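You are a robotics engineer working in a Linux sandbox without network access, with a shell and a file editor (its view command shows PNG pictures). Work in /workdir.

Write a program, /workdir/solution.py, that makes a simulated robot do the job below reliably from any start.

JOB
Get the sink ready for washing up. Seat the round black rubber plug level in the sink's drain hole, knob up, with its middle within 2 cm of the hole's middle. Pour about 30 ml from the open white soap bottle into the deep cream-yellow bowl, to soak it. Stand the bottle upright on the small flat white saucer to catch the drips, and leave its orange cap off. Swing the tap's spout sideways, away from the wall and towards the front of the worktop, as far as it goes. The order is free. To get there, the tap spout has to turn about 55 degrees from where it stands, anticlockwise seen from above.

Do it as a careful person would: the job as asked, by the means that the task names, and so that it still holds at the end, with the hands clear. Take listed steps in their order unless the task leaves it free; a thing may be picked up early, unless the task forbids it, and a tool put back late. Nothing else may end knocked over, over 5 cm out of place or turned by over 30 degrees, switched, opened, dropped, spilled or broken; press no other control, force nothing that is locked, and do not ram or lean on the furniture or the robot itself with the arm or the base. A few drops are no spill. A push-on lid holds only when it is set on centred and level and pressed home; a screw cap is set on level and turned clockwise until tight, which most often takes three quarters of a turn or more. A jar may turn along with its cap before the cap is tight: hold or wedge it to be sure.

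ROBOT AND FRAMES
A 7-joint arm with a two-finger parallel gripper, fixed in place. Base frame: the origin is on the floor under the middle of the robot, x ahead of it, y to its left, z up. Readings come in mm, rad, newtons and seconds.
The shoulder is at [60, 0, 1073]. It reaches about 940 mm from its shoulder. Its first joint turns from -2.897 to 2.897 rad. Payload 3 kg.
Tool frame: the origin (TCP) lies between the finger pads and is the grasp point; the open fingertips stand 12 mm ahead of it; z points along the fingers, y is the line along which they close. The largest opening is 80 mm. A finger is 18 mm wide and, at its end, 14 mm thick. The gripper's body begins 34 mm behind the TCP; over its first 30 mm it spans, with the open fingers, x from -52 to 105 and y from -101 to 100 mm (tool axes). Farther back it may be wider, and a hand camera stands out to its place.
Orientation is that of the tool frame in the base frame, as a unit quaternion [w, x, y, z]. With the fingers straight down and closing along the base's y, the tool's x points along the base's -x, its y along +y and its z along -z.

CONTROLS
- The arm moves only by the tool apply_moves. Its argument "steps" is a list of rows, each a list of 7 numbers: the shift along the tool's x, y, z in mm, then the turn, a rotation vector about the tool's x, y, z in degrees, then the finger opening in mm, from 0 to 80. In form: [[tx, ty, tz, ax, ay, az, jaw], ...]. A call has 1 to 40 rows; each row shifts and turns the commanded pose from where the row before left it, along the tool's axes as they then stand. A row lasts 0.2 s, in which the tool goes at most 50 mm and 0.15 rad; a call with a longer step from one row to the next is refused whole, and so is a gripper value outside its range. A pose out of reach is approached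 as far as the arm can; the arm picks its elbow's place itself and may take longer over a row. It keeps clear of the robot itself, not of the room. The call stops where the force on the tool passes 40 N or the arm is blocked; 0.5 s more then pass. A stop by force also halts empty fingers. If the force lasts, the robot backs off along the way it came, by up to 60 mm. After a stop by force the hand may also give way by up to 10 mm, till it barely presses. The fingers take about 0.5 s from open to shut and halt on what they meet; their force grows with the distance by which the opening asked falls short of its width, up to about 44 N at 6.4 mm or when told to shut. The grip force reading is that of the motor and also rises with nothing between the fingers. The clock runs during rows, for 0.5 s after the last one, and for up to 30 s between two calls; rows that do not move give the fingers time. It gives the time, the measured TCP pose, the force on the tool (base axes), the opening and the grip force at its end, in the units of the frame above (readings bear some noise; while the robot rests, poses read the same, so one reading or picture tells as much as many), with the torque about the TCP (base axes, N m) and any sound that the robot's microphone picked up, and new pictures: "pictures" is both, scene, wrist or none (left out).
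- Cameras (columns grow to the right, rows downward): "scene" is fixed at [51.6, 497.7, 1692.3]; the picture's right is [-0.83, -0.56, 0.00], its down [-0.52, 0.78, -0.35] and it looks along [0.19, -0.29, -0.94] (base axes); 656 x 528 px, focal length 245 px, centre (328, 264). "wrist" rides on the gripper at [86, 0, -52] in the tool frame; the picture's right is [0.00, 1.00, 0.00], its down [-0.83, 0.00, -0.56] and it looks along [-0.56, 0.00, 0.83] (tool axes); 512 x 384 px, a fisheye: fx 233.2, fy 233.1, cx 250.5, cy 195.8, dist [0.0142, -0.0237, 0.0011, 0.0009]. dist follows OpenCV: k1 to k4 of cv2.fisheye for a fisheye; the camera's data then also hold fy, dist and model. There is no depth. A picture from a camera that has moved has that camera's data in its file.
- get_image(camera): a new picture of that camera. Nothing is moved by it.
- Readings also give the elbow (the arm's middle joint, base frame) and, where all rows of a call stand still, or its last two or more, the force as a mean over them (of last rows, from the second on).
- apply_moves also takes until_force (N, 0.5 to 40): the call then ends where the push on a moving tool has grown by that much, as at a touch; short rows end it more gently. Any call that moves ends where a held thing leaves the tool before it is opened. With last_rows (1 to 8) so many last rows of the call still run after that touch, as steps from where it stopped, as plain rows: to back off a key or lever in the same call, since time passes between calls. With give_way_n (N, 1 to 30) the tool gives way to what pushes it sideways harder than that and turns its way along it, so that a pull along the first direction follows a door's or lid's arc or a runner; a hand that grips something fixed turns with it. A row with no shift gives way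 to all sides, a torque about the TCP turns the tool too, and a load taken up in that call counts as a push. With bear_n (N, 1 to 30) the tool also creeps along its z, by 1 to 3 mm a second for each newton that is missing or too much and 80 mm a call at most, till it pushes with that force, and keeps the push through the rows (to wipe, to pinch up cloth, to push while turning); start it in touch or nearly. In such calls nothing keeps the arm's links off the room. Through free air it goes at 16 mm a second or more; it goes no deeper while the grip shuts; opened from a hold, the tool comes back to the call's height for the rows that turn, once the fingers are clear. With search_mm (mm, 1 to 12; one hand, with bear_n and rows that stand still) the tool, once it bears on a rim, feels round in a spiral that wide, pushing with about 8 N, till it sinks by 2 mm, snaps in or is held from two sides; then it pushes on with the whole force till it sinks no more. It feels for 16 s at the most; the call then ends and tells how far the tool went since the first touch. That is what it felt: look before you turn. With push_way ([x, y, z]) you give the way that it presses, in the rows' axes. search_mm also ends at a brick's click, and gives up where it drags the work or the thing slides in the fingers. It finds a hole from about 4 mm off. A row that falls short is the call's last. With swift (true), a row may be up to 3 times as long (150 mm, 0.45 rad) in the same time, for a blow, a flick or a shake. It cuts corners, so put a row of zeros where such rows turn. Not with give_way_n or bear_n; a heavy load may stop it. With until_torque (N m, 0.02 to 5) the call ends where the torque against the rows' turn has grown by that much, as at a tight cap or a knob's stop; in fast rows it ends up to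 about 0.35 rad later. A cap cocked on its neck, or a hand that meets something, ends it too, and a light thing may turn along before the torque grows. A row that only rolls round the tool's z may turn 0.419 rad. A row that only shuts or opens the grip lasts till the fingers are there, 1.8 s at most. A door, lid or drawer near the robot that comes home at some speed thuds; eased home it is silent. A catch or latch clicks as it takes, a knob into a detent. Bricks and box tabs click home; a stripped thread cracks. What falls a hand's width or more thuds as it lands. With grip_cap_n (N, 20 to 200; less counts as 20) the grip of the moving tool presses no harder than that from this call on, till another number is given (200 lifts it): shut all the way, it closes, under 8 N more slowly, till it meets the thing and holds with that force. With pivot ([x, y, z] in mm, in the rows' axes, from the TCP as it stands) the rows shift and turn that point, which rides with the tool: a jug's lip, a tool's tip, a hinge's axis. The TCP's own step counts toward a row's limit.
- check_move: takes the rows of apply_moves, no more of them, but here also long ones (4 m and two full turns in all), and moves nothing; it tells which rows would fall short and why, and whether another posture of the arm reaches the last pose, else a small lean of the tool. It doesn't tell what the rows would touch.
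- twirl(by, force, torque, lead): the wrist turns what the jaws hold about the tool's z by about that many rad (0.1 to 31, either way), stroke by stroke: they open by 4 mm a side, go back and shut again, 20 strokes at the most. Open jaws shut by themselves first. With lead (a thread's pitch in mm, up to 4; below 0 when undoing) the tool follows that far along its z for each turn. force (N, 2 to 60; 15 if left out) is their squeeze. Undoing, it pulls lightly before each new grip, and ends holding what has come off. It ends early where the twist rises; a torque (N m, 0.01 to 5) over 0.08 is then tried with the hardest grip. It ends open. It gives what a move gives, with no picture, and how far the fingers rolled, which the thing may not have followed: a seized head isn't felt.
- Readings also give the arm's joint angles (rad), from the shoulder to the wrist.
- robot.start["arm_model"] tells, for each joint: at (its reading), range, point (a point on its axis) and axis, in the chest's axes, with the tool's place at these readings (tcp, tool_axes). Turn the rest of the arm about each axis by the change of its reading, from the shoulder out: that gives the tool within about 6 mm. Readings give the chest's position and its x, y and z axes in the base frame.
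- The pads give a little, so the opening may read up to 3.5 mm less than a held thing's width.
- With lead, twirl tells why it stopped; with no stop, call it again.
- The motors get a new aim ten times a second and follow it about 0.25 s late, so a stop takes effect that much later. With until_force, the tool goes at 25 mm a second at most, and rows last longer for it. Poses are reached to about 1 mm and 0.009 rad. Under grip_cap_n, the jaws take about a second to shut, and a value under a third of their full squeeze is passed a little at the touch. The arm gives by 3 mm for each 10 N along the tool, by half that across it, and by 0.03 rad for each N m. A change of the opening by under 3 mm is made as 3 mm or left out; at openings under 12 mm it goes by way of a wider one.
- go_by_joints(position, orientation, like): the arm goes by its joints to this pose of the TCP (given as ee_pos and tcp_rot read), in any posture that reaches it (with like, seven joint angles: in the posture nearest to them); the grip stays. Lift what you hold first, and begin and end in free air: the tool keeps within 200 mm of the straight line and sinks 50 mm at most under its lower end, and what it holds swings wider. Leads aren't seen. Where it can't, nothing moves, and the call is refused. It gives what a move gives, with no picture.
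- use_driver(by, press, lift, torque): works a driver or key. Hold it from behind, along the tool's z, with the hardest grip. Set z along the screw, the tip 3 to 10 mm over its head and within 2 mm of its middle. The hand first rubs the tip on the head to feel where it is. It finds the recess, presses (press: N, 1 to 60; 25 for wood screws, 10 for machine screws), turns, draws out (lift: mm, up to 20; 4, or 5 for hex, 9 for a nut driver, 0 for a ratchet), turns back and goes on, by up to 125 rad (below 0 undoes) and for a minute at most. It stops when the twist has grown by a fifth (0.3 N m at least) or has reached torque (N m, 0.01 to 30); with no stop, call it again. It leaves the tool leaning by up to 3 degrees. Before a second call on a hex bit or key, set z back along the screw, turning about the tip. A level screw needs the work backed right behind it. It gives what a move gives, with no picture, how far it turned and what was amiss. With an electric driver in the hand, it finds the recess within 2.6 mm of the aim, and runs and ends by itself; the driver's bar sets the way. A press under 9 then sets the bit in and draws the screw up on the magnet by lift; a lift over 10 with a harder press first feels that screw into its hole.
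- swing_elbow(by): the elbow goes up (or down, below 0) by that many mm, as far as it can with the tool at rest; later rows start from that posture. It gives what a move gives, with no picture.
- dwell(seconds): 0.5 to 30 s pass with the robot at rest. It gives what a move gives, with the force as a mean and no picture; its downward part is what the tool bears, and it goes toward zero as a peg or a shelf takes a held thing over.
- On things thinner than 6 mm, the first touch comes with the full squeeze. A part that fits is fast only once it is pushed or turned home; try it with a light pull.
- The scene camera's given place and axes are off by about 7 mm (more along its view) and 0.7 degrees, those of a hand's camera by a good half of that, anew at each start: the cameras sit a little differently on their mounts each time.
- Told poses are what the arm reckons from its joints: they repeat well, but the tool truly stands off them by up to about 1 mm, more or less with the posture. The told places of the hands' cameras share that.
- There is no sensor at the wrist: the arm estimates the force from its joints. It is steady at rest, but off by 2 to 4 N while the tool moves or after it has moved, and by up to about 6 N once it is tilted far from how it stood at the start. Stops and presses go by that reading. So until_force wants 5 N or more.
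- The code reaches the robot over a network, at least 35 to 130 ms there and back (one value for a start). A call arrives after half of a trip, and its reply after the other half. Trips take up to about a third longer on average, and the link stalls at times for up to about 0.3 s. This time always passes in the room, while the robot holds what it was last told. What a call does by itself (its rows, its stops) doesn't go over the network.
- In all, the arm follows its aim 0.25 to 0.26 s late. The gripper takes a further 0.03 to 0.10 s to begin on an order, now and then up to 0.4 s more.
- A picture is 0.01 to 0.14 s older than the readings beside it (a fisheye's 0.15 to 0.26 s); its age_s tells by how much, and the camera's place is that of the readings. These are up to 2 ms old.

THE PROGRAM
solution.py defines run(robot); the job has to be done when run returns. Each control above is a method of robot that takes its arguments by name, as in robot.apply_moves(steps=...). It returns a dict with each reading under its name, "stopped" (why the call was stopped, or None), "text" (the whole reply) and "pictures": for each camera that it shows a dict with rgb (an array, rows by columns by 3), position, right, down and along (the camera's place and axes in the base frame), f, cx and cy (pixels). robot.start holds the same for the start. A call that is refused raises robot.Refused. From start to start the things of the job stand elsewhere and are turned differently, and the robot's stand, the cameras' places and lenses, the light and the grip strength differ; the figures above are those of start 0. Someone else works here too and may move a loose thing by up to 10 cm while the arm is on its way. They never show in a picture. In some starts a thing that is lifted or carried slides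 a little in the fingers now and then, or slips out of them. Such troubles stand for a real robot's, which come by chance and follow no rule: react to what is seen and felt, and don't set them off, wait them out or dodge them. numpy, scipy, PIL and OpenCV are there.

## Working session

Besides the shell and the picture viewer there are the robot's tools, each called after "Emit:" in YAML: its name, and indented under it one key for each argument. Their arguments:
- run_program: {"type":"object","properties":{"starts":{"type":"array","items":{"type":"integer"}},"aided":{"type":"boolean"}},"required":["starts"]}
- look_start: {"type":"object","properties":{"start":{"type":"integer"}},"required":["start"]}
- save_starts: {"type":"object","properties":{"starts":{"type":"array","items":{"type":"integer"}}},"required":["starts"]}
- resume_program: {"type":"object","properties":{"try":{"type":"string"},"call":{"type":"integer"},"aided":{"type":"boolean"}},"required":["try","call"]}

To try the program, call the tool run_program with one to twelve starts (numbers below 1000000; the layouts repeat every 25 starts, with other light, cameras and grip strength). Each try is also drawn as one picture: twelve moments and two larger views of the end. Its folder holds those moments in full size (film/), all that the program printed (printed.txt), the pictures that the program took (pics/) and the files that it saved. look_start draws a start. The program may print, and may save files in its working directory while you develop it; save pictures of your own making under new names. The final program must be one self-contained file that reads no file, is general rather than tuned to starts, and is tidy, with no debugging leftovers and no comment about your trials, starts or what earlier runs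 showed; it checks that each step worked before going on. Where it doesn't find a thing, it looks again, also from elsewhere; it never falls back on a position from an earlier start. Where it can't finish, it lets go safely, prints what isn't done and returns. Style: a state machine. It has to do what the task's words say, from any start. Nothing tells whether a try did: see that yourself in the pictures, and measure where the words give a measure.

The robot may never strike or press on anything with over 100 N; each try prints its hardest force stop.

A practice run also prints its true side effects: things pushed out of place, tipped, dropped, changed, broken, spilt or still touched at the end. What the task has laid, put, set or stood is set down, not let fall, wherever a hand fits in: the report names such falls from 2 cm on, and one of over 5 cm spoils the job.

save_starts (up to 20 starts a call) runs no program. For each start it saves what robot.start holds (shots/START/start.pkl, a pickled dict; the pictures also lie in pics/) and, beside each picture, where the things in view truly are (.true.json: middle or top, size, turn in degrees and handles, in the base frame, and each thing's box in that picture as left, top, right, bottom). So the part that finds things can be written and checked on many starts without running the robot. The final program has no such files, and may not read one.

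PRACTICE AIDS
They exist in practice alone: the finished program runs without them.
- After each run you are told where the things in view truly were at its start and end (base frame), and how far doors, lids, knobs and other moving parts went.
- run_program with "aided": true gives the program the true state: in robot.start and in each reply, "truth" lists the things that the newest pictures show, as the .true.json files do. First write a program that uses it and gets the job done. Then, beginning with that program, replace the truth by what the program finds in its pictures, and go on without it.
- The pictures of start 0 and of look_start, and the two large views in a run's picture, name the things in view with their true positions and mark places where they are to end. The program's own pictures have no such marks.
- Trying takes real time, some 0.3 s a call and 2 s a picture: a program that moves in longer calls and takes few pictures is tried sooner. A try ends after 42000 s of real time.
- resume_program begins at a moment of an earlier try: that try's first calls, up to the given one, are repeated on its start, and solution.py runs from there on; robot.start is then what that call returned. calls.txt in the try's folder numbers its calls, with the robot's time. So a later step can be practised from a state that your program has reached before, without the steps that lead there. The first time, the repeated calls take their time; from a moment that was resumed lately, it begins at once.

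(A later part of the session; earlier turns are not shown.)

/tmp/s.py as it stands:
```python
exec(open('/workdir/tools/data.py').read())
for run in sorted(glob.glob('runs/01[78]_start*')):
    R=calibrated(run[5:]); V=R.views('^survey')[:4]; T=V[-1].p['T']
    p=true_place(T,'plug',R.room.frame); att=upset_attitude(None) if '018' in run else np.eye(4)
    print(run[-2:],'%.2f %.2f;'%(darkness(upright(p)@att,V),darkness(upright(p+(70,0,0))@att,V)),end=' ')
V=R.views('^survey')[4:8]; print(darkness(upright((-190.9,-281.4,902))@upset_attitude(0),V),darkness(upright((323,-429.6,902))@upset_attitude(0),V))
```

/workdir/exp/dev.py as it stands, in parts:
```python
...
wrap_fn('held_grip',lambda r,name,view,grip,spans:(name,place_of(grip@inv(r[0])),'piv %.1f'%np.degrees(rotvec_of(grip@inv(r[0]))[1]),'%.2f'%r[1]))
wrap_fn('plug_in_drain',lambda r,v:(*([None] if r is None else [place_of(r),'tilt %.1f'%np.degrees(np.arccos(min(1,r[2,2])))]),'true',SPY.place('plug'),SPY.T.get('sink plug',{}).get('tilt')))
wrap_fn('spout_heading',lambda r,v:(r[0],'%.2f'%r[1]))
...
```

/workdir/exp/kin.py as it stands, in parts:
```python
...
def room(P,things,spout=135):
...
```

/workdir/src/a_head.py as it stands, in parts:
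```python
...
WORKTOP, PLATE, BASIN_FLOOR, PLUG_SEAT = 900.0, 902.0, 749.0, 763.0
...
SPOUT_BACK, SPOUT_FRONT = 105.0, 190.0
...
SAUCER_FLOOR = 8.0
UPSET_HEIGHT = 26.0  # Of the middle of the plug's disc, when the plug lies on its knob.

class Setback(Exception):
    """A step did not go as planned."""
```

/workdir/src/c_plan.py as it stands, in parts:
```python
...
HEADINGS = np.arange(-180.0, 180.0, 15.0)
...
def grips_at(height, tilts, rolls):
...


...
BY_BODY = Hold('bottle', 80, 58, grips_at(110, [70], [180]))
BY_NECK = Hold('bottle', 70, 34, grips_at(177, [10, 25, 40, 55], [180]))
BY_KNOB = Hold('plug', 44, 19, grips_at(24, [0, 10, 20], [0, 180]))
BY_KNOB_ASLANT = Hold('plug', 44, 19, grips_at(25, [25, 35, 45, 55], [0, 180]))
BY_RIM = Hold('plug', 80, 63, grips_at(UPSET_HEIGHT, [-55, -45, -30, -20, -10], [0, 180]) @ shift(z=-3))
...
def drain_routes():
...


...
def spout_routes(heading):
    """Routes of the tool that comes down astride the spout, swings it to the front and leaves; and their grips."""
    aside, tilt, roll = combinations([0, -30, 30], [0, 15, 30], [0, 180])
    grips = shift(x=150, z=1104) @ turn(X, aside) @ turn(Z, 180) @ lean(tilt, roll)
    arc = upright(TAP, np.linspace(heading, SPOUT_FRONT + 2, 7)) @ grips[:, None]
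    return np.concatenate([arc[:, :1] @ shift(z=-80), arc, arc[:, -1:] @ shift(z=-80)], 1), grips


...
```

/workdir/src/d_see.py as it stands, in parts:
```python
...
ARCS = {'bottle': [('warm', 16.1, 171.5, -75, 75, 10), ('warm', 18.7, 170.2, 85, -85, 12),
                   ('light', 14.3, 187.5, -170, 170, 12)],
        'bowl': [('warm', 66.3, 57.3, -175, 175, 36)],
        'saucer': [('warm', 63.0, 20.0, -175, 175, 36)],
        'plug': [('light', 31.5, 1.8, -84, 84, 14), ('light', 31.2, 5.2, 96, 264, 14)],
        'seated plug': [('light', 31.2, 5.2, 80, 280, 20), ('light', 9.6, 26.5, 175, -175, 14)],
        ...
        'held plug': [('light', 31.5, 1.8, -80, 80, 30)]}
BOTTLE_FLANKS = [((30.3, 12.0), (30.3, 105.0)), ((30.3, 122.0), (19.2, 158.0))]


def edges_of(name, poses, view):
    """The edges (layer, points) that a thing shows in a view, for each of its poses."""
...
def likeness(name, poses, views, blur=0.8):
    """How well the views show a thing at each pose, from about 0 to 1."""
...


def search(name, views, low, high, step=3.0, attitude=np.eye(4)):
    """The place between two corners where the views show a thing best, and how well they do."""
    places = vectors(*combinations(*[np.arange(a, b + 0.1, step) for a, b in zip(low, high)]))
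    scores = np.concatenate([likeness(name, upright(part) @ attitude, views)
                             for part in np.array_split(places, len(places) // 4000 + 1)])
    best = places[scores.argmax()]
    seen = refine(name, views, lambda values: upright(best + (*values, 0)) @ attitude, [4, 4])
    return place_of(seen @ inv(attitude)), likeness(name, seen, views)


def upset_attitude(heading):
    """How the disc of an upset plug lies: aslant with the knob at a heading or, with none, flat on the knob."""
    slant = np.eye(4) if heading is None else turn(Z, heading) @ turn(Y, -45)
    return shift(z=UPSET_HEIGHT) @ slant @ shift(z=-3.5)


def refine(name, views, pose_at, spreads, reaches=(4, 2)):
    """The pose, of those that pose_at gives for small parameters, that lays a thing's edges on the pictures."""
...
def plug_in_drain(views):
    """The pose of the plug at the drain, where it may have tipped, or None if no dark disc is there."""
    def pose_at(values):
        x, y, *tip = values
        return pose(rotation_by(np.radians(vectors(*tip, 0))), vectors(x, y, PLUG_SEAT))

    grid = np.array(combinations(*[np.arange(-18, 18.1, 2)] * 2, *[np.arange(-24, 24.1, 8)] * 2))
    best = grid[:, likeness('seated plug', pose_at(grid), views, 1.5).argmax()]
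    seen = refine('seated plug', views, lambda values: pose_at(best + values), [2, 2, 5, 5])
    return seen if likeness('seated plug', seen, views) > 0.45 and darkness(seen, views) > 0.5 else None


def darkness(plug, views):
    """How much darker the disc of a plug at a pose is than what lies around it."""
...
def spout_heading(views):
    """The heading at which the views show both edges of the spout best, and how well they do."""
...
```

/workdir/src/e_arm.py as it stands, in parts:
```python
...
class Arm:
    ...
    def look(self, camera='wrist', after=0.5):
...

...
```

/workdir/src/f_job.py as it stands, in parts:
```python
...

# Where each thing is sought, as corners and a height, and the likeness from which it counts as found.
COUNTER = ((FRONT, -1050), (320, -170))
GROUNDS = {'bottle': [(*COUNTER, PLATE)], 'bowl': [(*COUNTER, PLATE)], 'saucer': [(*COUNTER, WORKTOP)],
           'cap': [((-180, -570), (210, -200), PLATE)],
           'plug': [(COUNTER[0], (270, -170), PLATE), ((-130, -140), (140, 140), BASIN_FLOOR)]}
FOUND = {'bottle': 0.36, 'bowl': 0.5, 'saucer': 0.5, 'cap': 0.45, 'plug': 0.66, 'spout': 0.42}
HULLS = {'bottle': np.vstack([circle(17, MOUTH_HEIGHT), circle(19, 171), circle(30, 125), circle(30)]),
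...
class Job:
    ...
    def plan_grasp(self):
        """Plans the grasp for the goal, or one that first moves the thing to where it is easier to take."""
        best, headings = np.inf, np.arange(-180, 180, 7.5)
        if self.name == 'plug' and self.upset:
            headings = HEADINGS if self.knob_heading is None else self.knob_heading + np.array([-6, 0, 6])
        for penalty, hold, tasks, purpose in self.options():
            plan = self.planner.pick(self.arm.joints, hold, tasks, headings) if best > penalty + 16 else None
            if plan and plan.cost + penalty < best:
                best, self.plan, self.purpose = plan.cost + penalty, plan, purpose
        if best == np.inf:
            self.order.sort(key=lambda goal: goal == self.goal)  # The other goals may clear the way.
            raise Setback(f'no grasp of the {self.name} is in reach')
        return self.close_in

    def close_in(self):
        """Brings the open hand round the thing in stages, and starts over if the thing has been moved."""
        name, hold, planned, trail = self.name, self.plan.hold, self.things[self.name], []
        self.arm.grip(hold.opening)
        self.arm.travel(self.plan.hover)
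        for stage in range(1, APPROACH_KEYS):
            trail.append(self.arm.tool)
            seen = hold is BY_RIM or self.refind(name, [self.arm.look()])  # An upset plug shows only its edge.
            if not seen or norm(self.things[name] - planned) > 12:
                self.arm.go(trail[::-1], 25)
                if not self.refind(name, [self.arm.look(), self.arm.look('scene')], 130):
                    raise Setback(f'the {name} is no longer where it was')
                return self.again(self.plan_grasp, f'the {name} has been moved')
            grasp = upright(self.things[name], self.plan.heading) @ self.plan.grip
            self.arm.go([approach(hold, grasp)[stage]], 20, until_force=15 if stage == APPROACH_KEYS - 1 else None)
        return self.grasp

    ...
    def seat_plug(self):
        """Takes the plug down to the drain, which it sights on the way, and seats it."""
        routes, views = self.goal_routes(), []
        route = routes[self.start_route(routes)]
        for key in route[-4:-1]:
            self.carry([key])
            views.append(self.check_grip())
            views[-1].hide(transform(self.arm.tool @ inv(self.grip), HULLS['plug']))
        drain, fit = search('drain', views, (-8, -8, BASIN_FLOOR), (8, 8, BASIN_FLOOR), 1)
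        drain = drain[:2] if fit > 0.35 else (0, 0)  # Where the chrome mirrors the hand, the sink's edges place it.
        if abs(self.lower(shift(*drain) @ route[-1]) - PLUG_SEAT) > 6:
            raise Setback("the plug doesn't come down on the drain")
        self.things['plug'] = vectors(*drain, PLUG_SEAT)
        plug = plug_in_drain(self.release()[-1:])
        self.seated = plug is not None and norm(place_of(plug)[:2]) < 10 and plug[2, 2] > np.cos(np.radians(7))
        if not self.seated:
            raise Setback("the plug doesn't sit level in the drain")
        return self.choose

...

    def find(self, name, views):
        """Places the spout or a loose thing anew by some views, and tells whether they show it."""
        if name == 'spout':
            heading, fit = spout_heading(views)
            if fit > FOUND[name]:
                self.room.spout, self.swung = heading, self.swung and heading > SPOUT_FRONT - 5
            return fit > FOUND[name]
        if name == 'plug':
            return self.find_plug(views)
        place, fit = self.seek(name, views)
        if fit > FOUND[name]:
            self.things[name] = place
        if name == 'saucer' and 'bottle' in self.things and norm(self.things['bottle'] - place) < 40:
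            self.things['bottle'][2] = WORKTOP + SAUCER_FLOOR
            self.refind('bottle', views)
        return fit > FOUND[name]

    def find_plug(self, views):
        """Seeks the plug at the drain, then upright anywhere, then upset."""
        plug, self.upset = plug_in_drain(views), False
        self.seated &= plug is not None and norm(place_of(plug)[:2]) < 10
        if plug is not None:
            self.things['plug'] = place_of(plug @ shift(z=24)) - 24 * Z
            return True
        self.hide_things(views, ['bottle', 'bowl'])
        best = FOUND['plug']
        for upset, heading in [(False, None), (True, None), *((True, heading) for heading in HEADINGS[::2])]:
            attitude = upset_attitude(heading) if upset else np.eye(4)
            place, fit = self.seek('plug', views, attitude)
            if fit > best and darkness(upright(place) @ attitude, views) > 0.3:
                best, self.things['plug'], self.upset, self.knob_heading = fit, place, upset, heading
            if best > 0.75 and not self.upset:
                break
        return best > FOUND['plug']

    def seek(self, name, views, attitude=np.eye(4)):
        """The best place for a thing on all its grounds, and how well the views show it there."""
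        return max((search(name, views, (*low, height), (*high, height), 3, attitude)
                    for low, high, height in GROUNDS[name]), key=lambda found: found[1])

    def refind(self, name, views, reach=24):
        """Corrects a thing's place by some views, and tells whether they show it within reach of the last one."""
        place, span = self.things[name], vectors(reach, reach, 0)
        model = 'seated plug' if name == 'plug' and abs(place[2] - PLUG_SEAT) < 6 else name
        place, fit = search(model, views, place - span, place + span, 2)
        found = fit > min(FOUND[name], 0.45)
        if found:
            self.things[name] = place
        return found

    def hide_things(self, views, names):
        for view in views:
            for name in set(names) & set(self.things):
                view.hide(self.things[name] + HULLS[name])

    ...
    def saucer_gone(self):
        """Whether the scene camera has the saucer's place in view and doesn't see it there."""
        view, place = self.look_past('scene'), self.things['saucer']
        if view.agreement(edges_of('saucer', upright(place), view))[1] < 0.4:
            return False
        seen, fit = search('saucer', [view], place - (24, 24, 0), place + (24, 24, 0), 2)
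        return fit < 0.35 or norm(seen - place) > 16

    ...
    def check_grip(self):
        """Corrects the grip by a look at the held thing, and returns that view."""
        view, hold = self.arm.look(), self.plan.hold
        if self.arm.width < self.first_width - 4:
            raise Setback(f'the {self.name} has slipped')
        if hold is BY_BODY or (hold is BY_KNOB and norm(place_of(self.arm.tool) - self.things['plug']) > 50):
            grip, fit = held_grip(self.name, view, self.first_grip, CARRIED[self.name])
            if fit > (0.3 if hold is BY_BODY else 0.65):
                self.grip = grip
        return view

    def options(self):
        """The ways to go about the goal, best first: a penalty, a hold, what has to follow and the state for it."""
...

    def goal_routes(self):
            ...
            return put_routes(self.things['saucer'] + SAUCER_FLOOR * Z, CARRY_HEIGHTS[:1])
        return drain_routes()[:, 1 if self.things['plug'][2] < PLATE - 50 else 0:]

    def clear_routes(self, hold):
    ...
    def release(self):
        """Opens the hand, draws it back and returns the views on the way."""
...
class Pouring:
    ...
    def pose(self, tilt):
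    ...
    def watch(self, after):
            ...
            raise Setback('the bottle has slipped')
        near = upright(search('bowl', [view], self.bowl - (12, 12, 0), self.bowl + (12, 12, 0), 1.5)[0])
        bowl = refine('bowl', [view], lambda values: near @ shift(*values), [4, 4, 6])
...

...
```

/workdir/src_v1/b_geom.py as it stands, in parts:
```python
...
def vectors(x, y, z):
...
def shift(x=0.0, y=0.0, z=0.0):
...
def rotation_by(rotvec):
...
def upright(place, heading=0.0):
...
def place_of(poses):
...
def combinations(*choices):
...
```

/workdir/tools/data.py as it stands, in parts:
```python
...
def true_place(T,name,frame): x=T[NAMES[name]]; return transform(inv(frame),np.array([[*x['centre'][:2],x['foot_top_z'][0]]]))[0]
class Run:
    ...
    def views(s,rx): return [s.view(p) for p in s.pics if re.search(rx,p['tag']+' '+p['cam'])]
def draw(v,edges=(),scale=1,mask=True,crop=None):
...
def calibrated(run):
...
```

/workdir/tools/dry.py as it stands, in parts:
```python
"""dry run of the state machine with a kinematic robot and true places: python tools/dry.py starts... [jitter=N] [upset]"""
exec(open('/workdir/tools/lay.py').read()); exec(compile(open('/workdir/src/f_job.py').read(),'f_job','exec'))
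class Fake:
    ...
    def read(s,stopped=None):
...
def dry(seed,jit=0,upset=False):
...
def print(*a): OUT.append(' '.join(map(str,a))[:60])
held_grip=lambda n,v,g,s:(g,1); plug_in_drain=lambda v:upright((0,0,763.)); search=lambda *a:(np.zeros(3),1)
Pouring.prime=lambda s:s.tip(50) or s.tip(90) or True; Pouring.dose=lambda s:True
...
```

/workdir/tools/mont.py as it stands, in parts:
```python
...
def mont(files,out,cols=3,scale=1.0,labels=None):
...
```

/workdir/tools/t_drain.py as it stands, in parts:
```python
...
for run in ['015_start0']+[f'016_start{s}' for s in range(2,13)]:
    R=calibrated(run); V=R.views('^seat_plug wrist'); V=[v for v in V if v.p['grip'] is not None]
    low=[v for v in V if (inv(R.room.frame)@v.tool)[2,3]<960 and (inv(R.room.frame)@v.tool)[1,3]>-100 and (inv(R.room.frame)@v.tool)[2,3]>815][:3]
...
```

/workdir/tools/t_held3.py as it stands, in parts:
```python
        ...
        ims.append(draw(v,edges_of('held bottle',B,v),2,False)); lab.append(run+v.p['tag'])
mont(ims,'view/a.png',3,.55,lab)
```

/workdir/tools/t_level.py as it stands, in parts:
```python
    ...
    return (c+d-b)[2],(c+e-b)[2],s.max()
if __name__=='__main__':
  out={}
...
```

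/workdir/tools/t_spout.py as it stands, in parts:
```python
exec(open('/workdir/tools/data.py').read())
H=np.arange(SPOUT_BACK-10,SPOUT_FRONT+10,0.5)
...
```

```bash
cd /workdir && export OMP_NUM_THREADS=1 OPENBLAS_NUM_THREADS=1 && cat > tools/t_seat.py <<'E'
exec(open('/workdir/tools/data.py').read())
def fit(views):
    def pose_at(values):
        x, y, *tip = values
        return pose(rotation_by(np.radians(vectors(*tip, 0))), vectors(x, y, PLUG_SEAT))
    grid = np.array(combinations(*[np.arange(-18, 18.1, 2)] * 2, *[np.arange(-24, 24.1, 8)] * 2))
    best = grid[:, likeness('seated plug', pose_at(grid), views, 1.5).argmax()]
    seen = refine('seated plug', views, lambda values: pose_at(best + values), [2, 2, 5, 5])
    return seen,likeness('seated plug', seen, views),darkness(seen,views)
def groups(R):
    G=[]
    for v in R.views('^survey'):
        if not G or G[-1][-1].name=='scene': G.append([])
        G[-1].append(v)
    return G
if __name__=='__main__':
    ims=[];lab=[]
    for run,sel in (('020_start35',[0]),('020_start34',[1]),('020_start40',[0,-1])):
        R=calibrated(run); G=groups(R); sets=[G[k] for k in sel]
        if run!='020_start35': sets+=[[v] for v in R.views('^seat_plug')[-2:]]
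        for g in sets:
            s,l,d=fit(g); print(run,len(g),place_of(s),'tilt %.0f like %.2f dark %.2f'%(np.degrees(np.arccos(s[2,2])),l,d),['%.2f'%darkness(s,[v]) for v in g])
            for v in [g[0]]+([g[2],g[3]] if run=='020_start35' else []):
                sc=2 if len(g)==1 else 5
                ims.append(draw(v,edges_of('seated plug',s,v),sc,False,300)); lab.append(run[9:]+' %d'%v.p['n'])
    mont(ims,'view/a.png',5,1.0,lab)
E
python tools/t_seat.py
```

```text
020_start35 4 [  3.9   2.2 763. ] tilt 25 like 0.51 dark 1.09 ['0.99', '-0.04', '1.57', '1.83']
020_start34 4 [ -5.   -0.4 763. ] tilt 29 like 0.69 dark 0.92 ['0.98', '0.08', '0.93', '0.93']
020_start34 1 [  5.9  -5.4 763. ] tilt 16 like 0.57 dark 1.24 ['1.24']
020_start34 1 [  6.9  -3.8 763. ] tilt 9 like 0.52 dark 0.67 ['0.67']
020_start40 4 [  5.4  -2.3 763. ] tilt 25 like 0.34 dark 0.09 ['0.03', '0.01', '0.34', '0.51']
020_start40 4 [ -0.1  -1.1 763. ] tilt 2 like 0.72 dark 1.02 ['1.02', '0.04', '1.02', '1.26']
020_start40 1 [  0.2   2.7 763. ] tilt 6 like 0.71 dark 1.20 ['1.20']
020_start40 1 [  1.3   1.3 763. ] tilt 1 like 0.81 dark 1.13 ['1.13']
```

View /workdir/view/a.png

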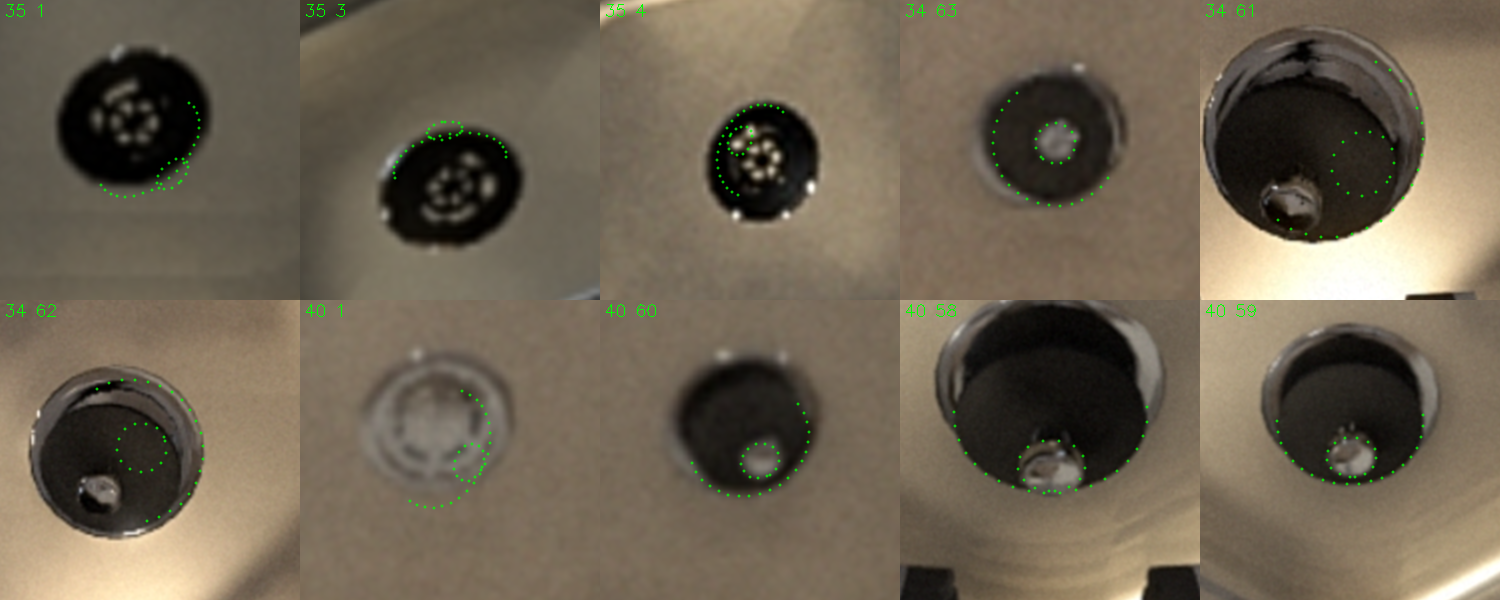

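```bash
cd /workdir && export OMP_NUM_THREADS=1 OPENBLAS_NUM_THREADS=1 && cat > tools/t_seat2.py <<'E'
exec(open('/workdir/tools/t_seat.py').read().split("if __name__")[0])
ARCS['knob']=[ARCS['seated plug'][1]]; ARCS['far']=[ARCS['seated plug'][0]]
def fit2(views,arcs):
    keep=ARCS['seated plug']; ARCS['seated plug']=arcs
    try: return fit(views)
    finally: ARCS['seated plug']=keep
VAR={'old':ARCS['seated plug'],'knob2':[('light',31.2,5.2,80,280,20),('light',9.6,26.5,175,-175,24)]}
out={}
for run in sorted(glob.glob('runs/01[67]_start*')+glob.glob('runs/020_start*')):
    R=calibrated(run[5:]); G=groups(R); sets=[('empty',G[0])]
    for g in (G[-1],):
        T=g[-1].p['T']; p=true_place(T,'plug',R.room.frame)
        if norm(p[:2])<20: sets.append(('survey' if T['sink plug']['tilt']<5 else 'tipped survey',g))
    S=R.views('^seat_plug')
    if len(sets)>1 and len(S)>2:
        pre='' if sets[1][0]=='survey' else 'tipped '; sets+=[(pre+'110',S[-1:]),(pre+'both',S[-2:])]
    for kind,g in sets:
        for vn,arcs in VAR.items():
            s,l,d=fit2(g,arcs); out.setdefault((kind,vn),[]).append((l,likeness('knob',s,g),np.degrees(np.arccos(s[2,2])),norm(place_of(s)[:2]),d))
for k in sorted(out):
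    A=np.array(out[k]); print(k,len(A),*['%s %.2f/%.2f/%.2f'%(n,*np.percentile(A[:,i],[0,50,100])) for i,n in enumerate(('like','knob','tilt','off','dark'))])
E
timeout 570 python tools/t_seat2.py
```

```text
('110', 'knob2') 32 like 0.33/0.81/0.82 knob 0.19/0.80/0.82 tilt 0.21/1.77/32.43 off 0.32/1.69/23.48 dark 1.11/1.22/1.63
('110', 'old') 32 like 0.23/0.81/0.82 knob -0.06/0.80/0.82 tilt 0.08/1.53/35.74 off 0.31/1.72/23.14 dark 1.11/1.24/1.64
('both', 'knob2') 32 like 0.30/0.73/0.86 knob 0.16/0.70/0.86 tilt 0.14/4.34/33.51 off 0.49/1.99/11.73 dark 0.68/1.21/1.57
('both', 'old') 32 like 0.32/0.76/0.86 knob 0.15/0.72/0.86 tilt 0.08/4.88/33.63 off 0.48/2.20/11.73 dark 0.68/1.22/1.57
('empty', 'knob2') 36 like 0.25/0.34/0.46 knob 0.07/0.22/0.36 tilt 8.97/30.22/36.68 off 2.56/10.23/14.83 dark 0.04/0.15/1.28
('empty', 'old') 36 like 0.29/0.38/0.52 knob 0.03/0.18/0.32 tilt 9.80/29.81/36.11 off 1.56/9.27/14.19 dark 0.03/0.15/1.09
('survey', 'knob2') 32 like 0.47/0.60/0.76 knob 0.32/0.49/0.68 tilt 0.45/3.75/9.91 off 0.19/1.70/3.80 dark 0.84/1.00/1.16
('survey', 'old') 32 like 0.51/0.62/0.78 knob 0.32/0.49/0.67 tilt 0.41/3.95/10.19 off 0.19/1.55/3.84 dark 0.84/1.00/1.16
('tipped 110', 'knob2') 1 like 0.52/0.52/0.52 knob 0.42/0.42/0.42 tilt 9.00/9.00/9.00 off 7.73/7.73/7.73 dark 0.66/0.66/0.66
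('tipped 110', 'old') 1 like 0.52/0.52/0.52 knob 0.44/0.44/0.44 tilt 8.97/8.97/8.97 off 7.86/7.86/7.86 dark 0.67/0.67/0.67
('tipped both', 'knob2') 1 like 0.49/0.49/0.49 knob 0.33/0.33/0.33 tilt 14.99/14.99/14.99 off 8.06/8.06/8.06 dark 1.11/1.11/1.11
('tipped both', 'old') 1 like 0.55/0.55/0.55 knob 0.34/0.34/0.34 tilt 15.08/15.08/15.08 off 8.09/8.09/8.09 dark 1.12/1.12/1.12
('tipped survey', 'knob2') 1 like 0.66/0.66/0.66 knob 0.58/0.58/0.58 tilt 28.83/28.83/28.83 off 5.19/5.19/5.19 dark 0.88/0.88/0.88
('tipped survey', 'old') 1 like 0.69/0.69/0.69 knob 0.55/0.55/0.55 tilt 25.43/25.43/25.43 off 6.14/6.14/6.14 dark 0.91/0.91/0.91
```

```bash
cd /workdir && export OMP_NUM_THREADS=1 OPENBLAS_NUM_THREADS=1 && python - <<'E'
p='src/d_see.py'; s=open(p).read()
s=s.replace('''    """The pose of the plug at the drain, where it may have tipped, or None if no dark disc is there."""''','''    """The pose of the plug at the drain, where it may have tipped, and how well the views show a dark disc there."""''')
s=s.replace('''    return seen if likeness('seated plug', seen, views) > 0.45 and darkness(seen, views) > 0.5 else None
''','''    return seen, likeness('seated plug', seen, views) * (darkness(seen, views) > 0.5)


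def sits_level(plug, degrees):
    return norm(place_of(plug)[:2]) < 10 and plug[2, 2] > np.cos(np.radians(degrees))
''')
open(p,'w').write(s)
p='src/c_plan.py'; s=open(p).read()
s=s.replace("shift(x=150, z=1104)","shift(x=150, z=1110)")
open(p,'w').write(s)
p='src/f_job.py'; s=open(p).read()
a=s.index("    def find(self, name, views):"); b=s.index('    def hide_things(self')
s=s[:a]+'''    def find(self, name, views):
        """Places the spout or a loose thing anew by some views, and tells whether they show it."""
        if name == 'spout':
            heading, fit = spout_heading(views)
            if fit > FOUND[name]:
                self.room.spout, self.swung = heading, self.swung and heading > SPOUT_FRONT - 5
            return fit > FOUND[name]
        if name == 'plug':
            return self.find_plug(views)
        place, fit = seek(name, views)
        if name == 'bottle' and 'saucer' in self.things:
            floor = self.things['saucer'] + SAUCER_FLOOR * Z
            on_saucer, its_fit = search_near(name, views, floor, 36)
            if its_fit > fit or norm(place - floor) < 40:
                place, fit = on_saucer, its_fit
        if fit > FOUND[name]:
            self.things[name] = place
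        return fit > FOUND[name]

    def find_plug(self, views):
        """Seeks the plug at the drain and, unless it is known to sit there, upright or upset anywhere else."""
        plug, fit = plug_in_drain(views)
        best = fit + 0.2  # The drain's rim blurs the edges of a plug in it.
        level = best > FOUND['plug'] and sits_level(plug, 15)
        if self.seated and level:
            return True
        self.things['plug'] = place_of(plug @ shift(z=KNOB_HEIGHT)) - KNOB_HEIGHT * Z
        self.seated, self.upset = level, False
        self.hide_things(views, ['bottle', 'bowl'])
        for upset, heading in [(False, None), (True, None), *((True, heading) for heading in HEADINGS[::2])]:
            attitude = upset_attitude(heading) if upset else np.eye(4)
            place, fit = seek('plug', views, attitude)
            if fit > best and norm(place[:2]) > 20 and darkness(upright(place) @ attitude, views) > 0.3:
                best, self.things['plug'] = fit, place
                self.seated, self.upset, self.knob_heading = False, upset, heading
            if best > 0.75 and not self.upset:
                break
        return best > FOUND['plug']

    def refind(self, name, views, reach=24):
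        """Corrects a thing's place by some views, and tells whether they show it within reach of the last one."""
        place, fit = search_near(name, views, self.things[name], reach)
        found = fit > min(FOUND[name], 0.45)
        if found:
            self.things[name] = place
        return found

'''+s[b:]
s=s.replace('''GROUNDS = {'bottle': [(*COUNTER, PLATE)], 'bowl': [(*COUNTER, PLATE)], 'saucer': [(*COUNTER, WORKTOP)],''','''GROUNDS = {'bowl': [(*COUNTER, PLATE)], 'saucer': [(*COUNTER, WORKTOP)], 'bottle': [(*COUNTER, PLATE)],''')
# move the search tables next to the search
a=s.index("# Where each thing is sought"); b=s.index("FOUND = {")
table=s[a:b]; s=s[:a]+"# The likeness from which a thing counts as found, and points that span what it hides.\n"+s[b:]
table=table.replace("as corners and a height, and the likeness from which it counts as found.","as corners and a height.")
s=s.replace('''        seen, fit = search('saucer', [view], place - (24, 24, 0), place + (24, 24, 0), 2)''','''        seen, fit = search_near('saucer', [view], place, 24)''')
s=s.replace('''search('bowl', [view], self.bowl - (12, 12, 0), self.bowl + (12, 12, 0), 1.5)''','''search_near('bowl', [view], self.bowl, 12, 1.5)''')
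s=s.replace('''search('drain', views, (-8, -8, BASIN_FLOOR), (8, 8, BASIN_FLOOR), 1)''','''search_near('drain', views, BASIN_FLOOR * Z, 8, 1)''')
s=s.replace('''        plug = plug_in_drain(self.release()[-1:])
        self.seated = plug is not None and norm(place_of(plug)[:2]) < 10 and plug[2, 2] > np.cos(np.radians(7))
        if not self.seated:
            raise Setback("the plug doesn't sit level in the drain")
''','''        plug, fit = plug_in_drain(self.release()[-1:])
        self.seated = fit > 0.65 and sits_level(plug, 8)
        if not self.seated:
            raise Setback("the plug isn't seen to sit level in the drain")
''')
s=s.replace('''            seen = hold is BY_RIM or self.refind(name, [self.arm.look()])  # An upset plug shows only its edge.
            if not seen or norm(self.things[name] - planned) > 12:
''','''            seen = self.plug_astray() or self.refind(name, [self.arm.look()])
            if not seen or norm(self.things[name] - planned) > 12:
''')
s=s.replace('''        view, hold = self.arm.look(), self.plan.hold
''','''        view, hold = self.arm.look(), self.plan.hold
        _, y, z = place_of(self.arm.tool)
''')
s=s.replace('''        if hold is BY_BODY or (hold is BY_KNOB and norm(place_of(self.arm.tool) - self.things['plug']) > 50):
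''','''        if hold is BY_BODY or (hold is BY_KNOB and y > -100 and z > 860):  # Lower down, the steel mirrors the plug.
''')
s=s.replace('''        if self.name == 'plug' and self.upset:
            return [(0, BY_RIM, [(self.clear_routes(BY_RIM), True)], self.move_clear)]
''','''        if self.plug_astray():
            holds = [BY_RIM] if self.upset else [BY_KNOB, BY_KNOB_ASLANT]
            return [(0, hold, [(self.clear_routes(hold), True)], self.move_clear) for hold in holds]
''')
s=s.replace('''        return drain_routes()[:, 1 if self.things['plug'][2] < PLATE - 50 else 0:]
''','''        return drain_routes()
''')
s=s.replace('''    def options(self):''','''    def plug_astray(self):
        """Whether the thing at hand is a plug that lies upset or in the basin, where only a survey can place it."""
        return self.name == 'plug' and (self.upset or self.things['plug'][2] < PLATE - 50)

    def options(self):''')
open(p,'w').write(s)
p='src/d_see.py'; s=open(p).read()
s=s.replace('''((30.3, 122.0), (19.2, 158.0))]
''','''((30.3, 122.0), (19.2, 158.0))]

'''+table)
s=s.replace('''def upset_attitude(heading):''','''def search_near(name, views, place, reach, step=2.0):
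    return search(name, views, place - (reach, reach, 0), place + (reach, reach, 0), step)


def seek(name, views, attitude=np.eye(4)):
    """The best place for a thing on all its grounds, and how well the views show it there."""
    return max((search(name, views, (*low, height), (*high, height), 3.0, attitude)
                for low, high, height in GROUNDS[name]), key=lambda found: found[1])


def upset_attitude(heading):''')
s=s.replace("def search(name, views, low, high, step=3.0, attitude","def search(name, views, low, high, step, attitude")
open(p,'w').write(s)
p='src/a_head.py'; s=open(p).read()
s=s.replace("UPSET_HEIGHT = 26.0","KNOB_HEIGHT = 24.0\nUPSET_HEIGHT = 26.0")
open(p,'w').write(s)
p='src/c_plan.py'; s=open(p).read()
s=s.replace("grips_at(24, [0, 10, 20]","grips_at(KNOB_HEIGHT, [0, 10, 20]").replace("grips_at(25, [25, 35","grips_at(KNOB_HEIGHT + 1, [25, 35")
open(p,'w').write(s)
p='exp/dev.py'; s=open(p).read()
s=s.replace("(*([None] if r is None else [place_of(r),'tilt %.1f'%np.degrees(np.arccos(min(1,r[2,2])))]),","(place_of(r[0]),'tilt %.1f/%.2f'%(np.degrees(np.arccos(min(1,r[0][2,2]))),r[1]),")
open(p,'w').write(s)
p='tools/dry.py'; s=open(p).read()
s=s.replace("plug_in_drain=lambda v:upright((0,0,763.))","plug_in_drain=lambda v:(upright((0,0,763.)),1)")
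open(p,'w').write(s)
E
awk 'length>120{print FILENAME": "FNR}' src/*.py; grep -n "free_routes" -A12 src/c_plan.py | head -20; sed -n '/def release/,/return views/p' src/f_job.py
```

```text
308:def free_routes(room, name):
309-    """Routes to near spots on the drainer where the thing is easy to take."""
310-    spots = vectors(*combinations(np.arange(-130, 61, 24), np.arange(-540, -225, 24), [PLATE]))
311-    beside = room.distance(spots + 8 * Z, name, np.inf) - OUTLINES[name][0][0]
312-    hold = BY_BODY if name == 'bottle' else BY_KNOB
313-    grasps = upright(spots[:, None, None], HEADINGS[::2, None]) @ hold.grips
314-    worth = np.minimum(room.hand_gap(grasps, hold.opening, name, np.inf).max((1, 2)), 35) + np.minimum(beside, 30)
315-    worth -= 0.1 * norm(spots - room.things[name], axis=1)
316-    cells = [tuple(cell) for cell in spots // 72]
317-    best = cheapest(np.where(beside > 12, -worth, np.inf), cells, 1, 4)
318-    return np.concatenate([put_routes(spots[k], (PLATE + 13,) + CARRY_HEIGHTS) for k in best])
319-
320-
    def release(self):
        """Opens the hand, draws it back and returns the views on the way."""
        self.arm.grip(self.plan.hold.opening)
        self.grip, views = None, []
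        for _ in range(2):
            self.arm.go([self.arm.tool @ shift(z=-WITHDRAWAL / 2)], 20)
            views.append(self.arm.look())
        return views
```

```bash
cd /workdir && wc -l src/* && cat tools/b.sh && cat src/a_head.py
```

```text
   43 src/a_head.py
   91 src/b_geom.py
  350 src/c_plan.py
  341 src/d_see.py
  116 src/e_arm.py
  514 src/f_job.py
 1455 total
#!/bin/sh
cd /workdir; python - "$@" <<'P'
import sys
parts=[open('src/%s.py'%f).read().strip('\n') for f in ('a_head','b_geom','c_plan','d_see','e_arm','f_job')]+[open(f).read().strip('\n') for f in sys.argv[1:]]
open('solution.py','w').write('\n\n\n'.join(parts)+'\n')
P
python -m py_compile solution.py
"""Gets the sink ready for washing up: soap into the bowl, bottle onto the saucer, plug in, spout round.

All places are in the sink's frame, which is found in the pictures: its origin lies on the floor under the
drain, x points to the wall, y away from the drainer and z up. Lengths are in mm and poses are 4 x 4 matrices.
The pose of a loose thing is that of the middle of its foot; a grip is the tool's pose in the thing's frame.
"""
from collections import namedtuple
from contextlib import suppress

import cv2
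import numpy as np
from numpy.linalg import inv, norm
from scipy.optimize import least_squares
from scipy.spatial.transform import Rotation

X, Y, Z = np.eye(3)

# The kitchen.
WORKTOP, PLATE, BASIN_FLOOR, PLUG_SEAT = 900.0, 902.0, 749.0, 763.0
FRONT, WALL = -250.0, 355.0
PLATE_X, PLATE_Y = (-202.0, 229.5), (-592.6, 205.8)
TAP = np.array([175.0, -176.0, 0.0])
SPOUT = [((0, 0, 1104.5), (167, 0, 1114), 10.9), ((168, 0, 1098), (191, 0, 992), 7.8)]  # At heading 0 from the tap.
SPOUT_BACK, SPOUT_FRONT = 105.0, 190.0
LEVER = [((175, -176, 930), (130, -215, 988), 22), ((130, -215, 998), (88, -251, 1003), 10),
         ((88, -251, 1003), (60, -274, 975), 10)]
CUPBOARDS = [((-25, -520, 1510), (400, 440, 2000)), ((-150, -1700, 1500), (400, -1000, 2000))]
KETTLE = ((221.0, -865.0, WORKTOP), 105, 250)
POST = np.array([(-162.0, 160.0, 740.0), (-162.0, 160.0, 1800.0)])  # On the robot's table, in the base frame.

# The loose things, as stacks of (radius, height).
OUTLINES = {'bottle': [(30, 128), (20, 188)], 'bowl': [(70, 59)], 'saucer': [(62, 10)],
            'plug': [(32, 9), (11, 27)], 'cap': [(19, 16)]}
MOUTH_HEIGHT, MOUTH_RADIUS = 188.0, 14.0
SAUCER_FLOOR = 8.0
KNOB_HEIGHT = 24.0
UPSET_HEIGHT = 26.0  # Of the middle of the plug's disc, when the plug lies on its knob.


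class Setback(Exception):
    """A step did not go as planned."""
```

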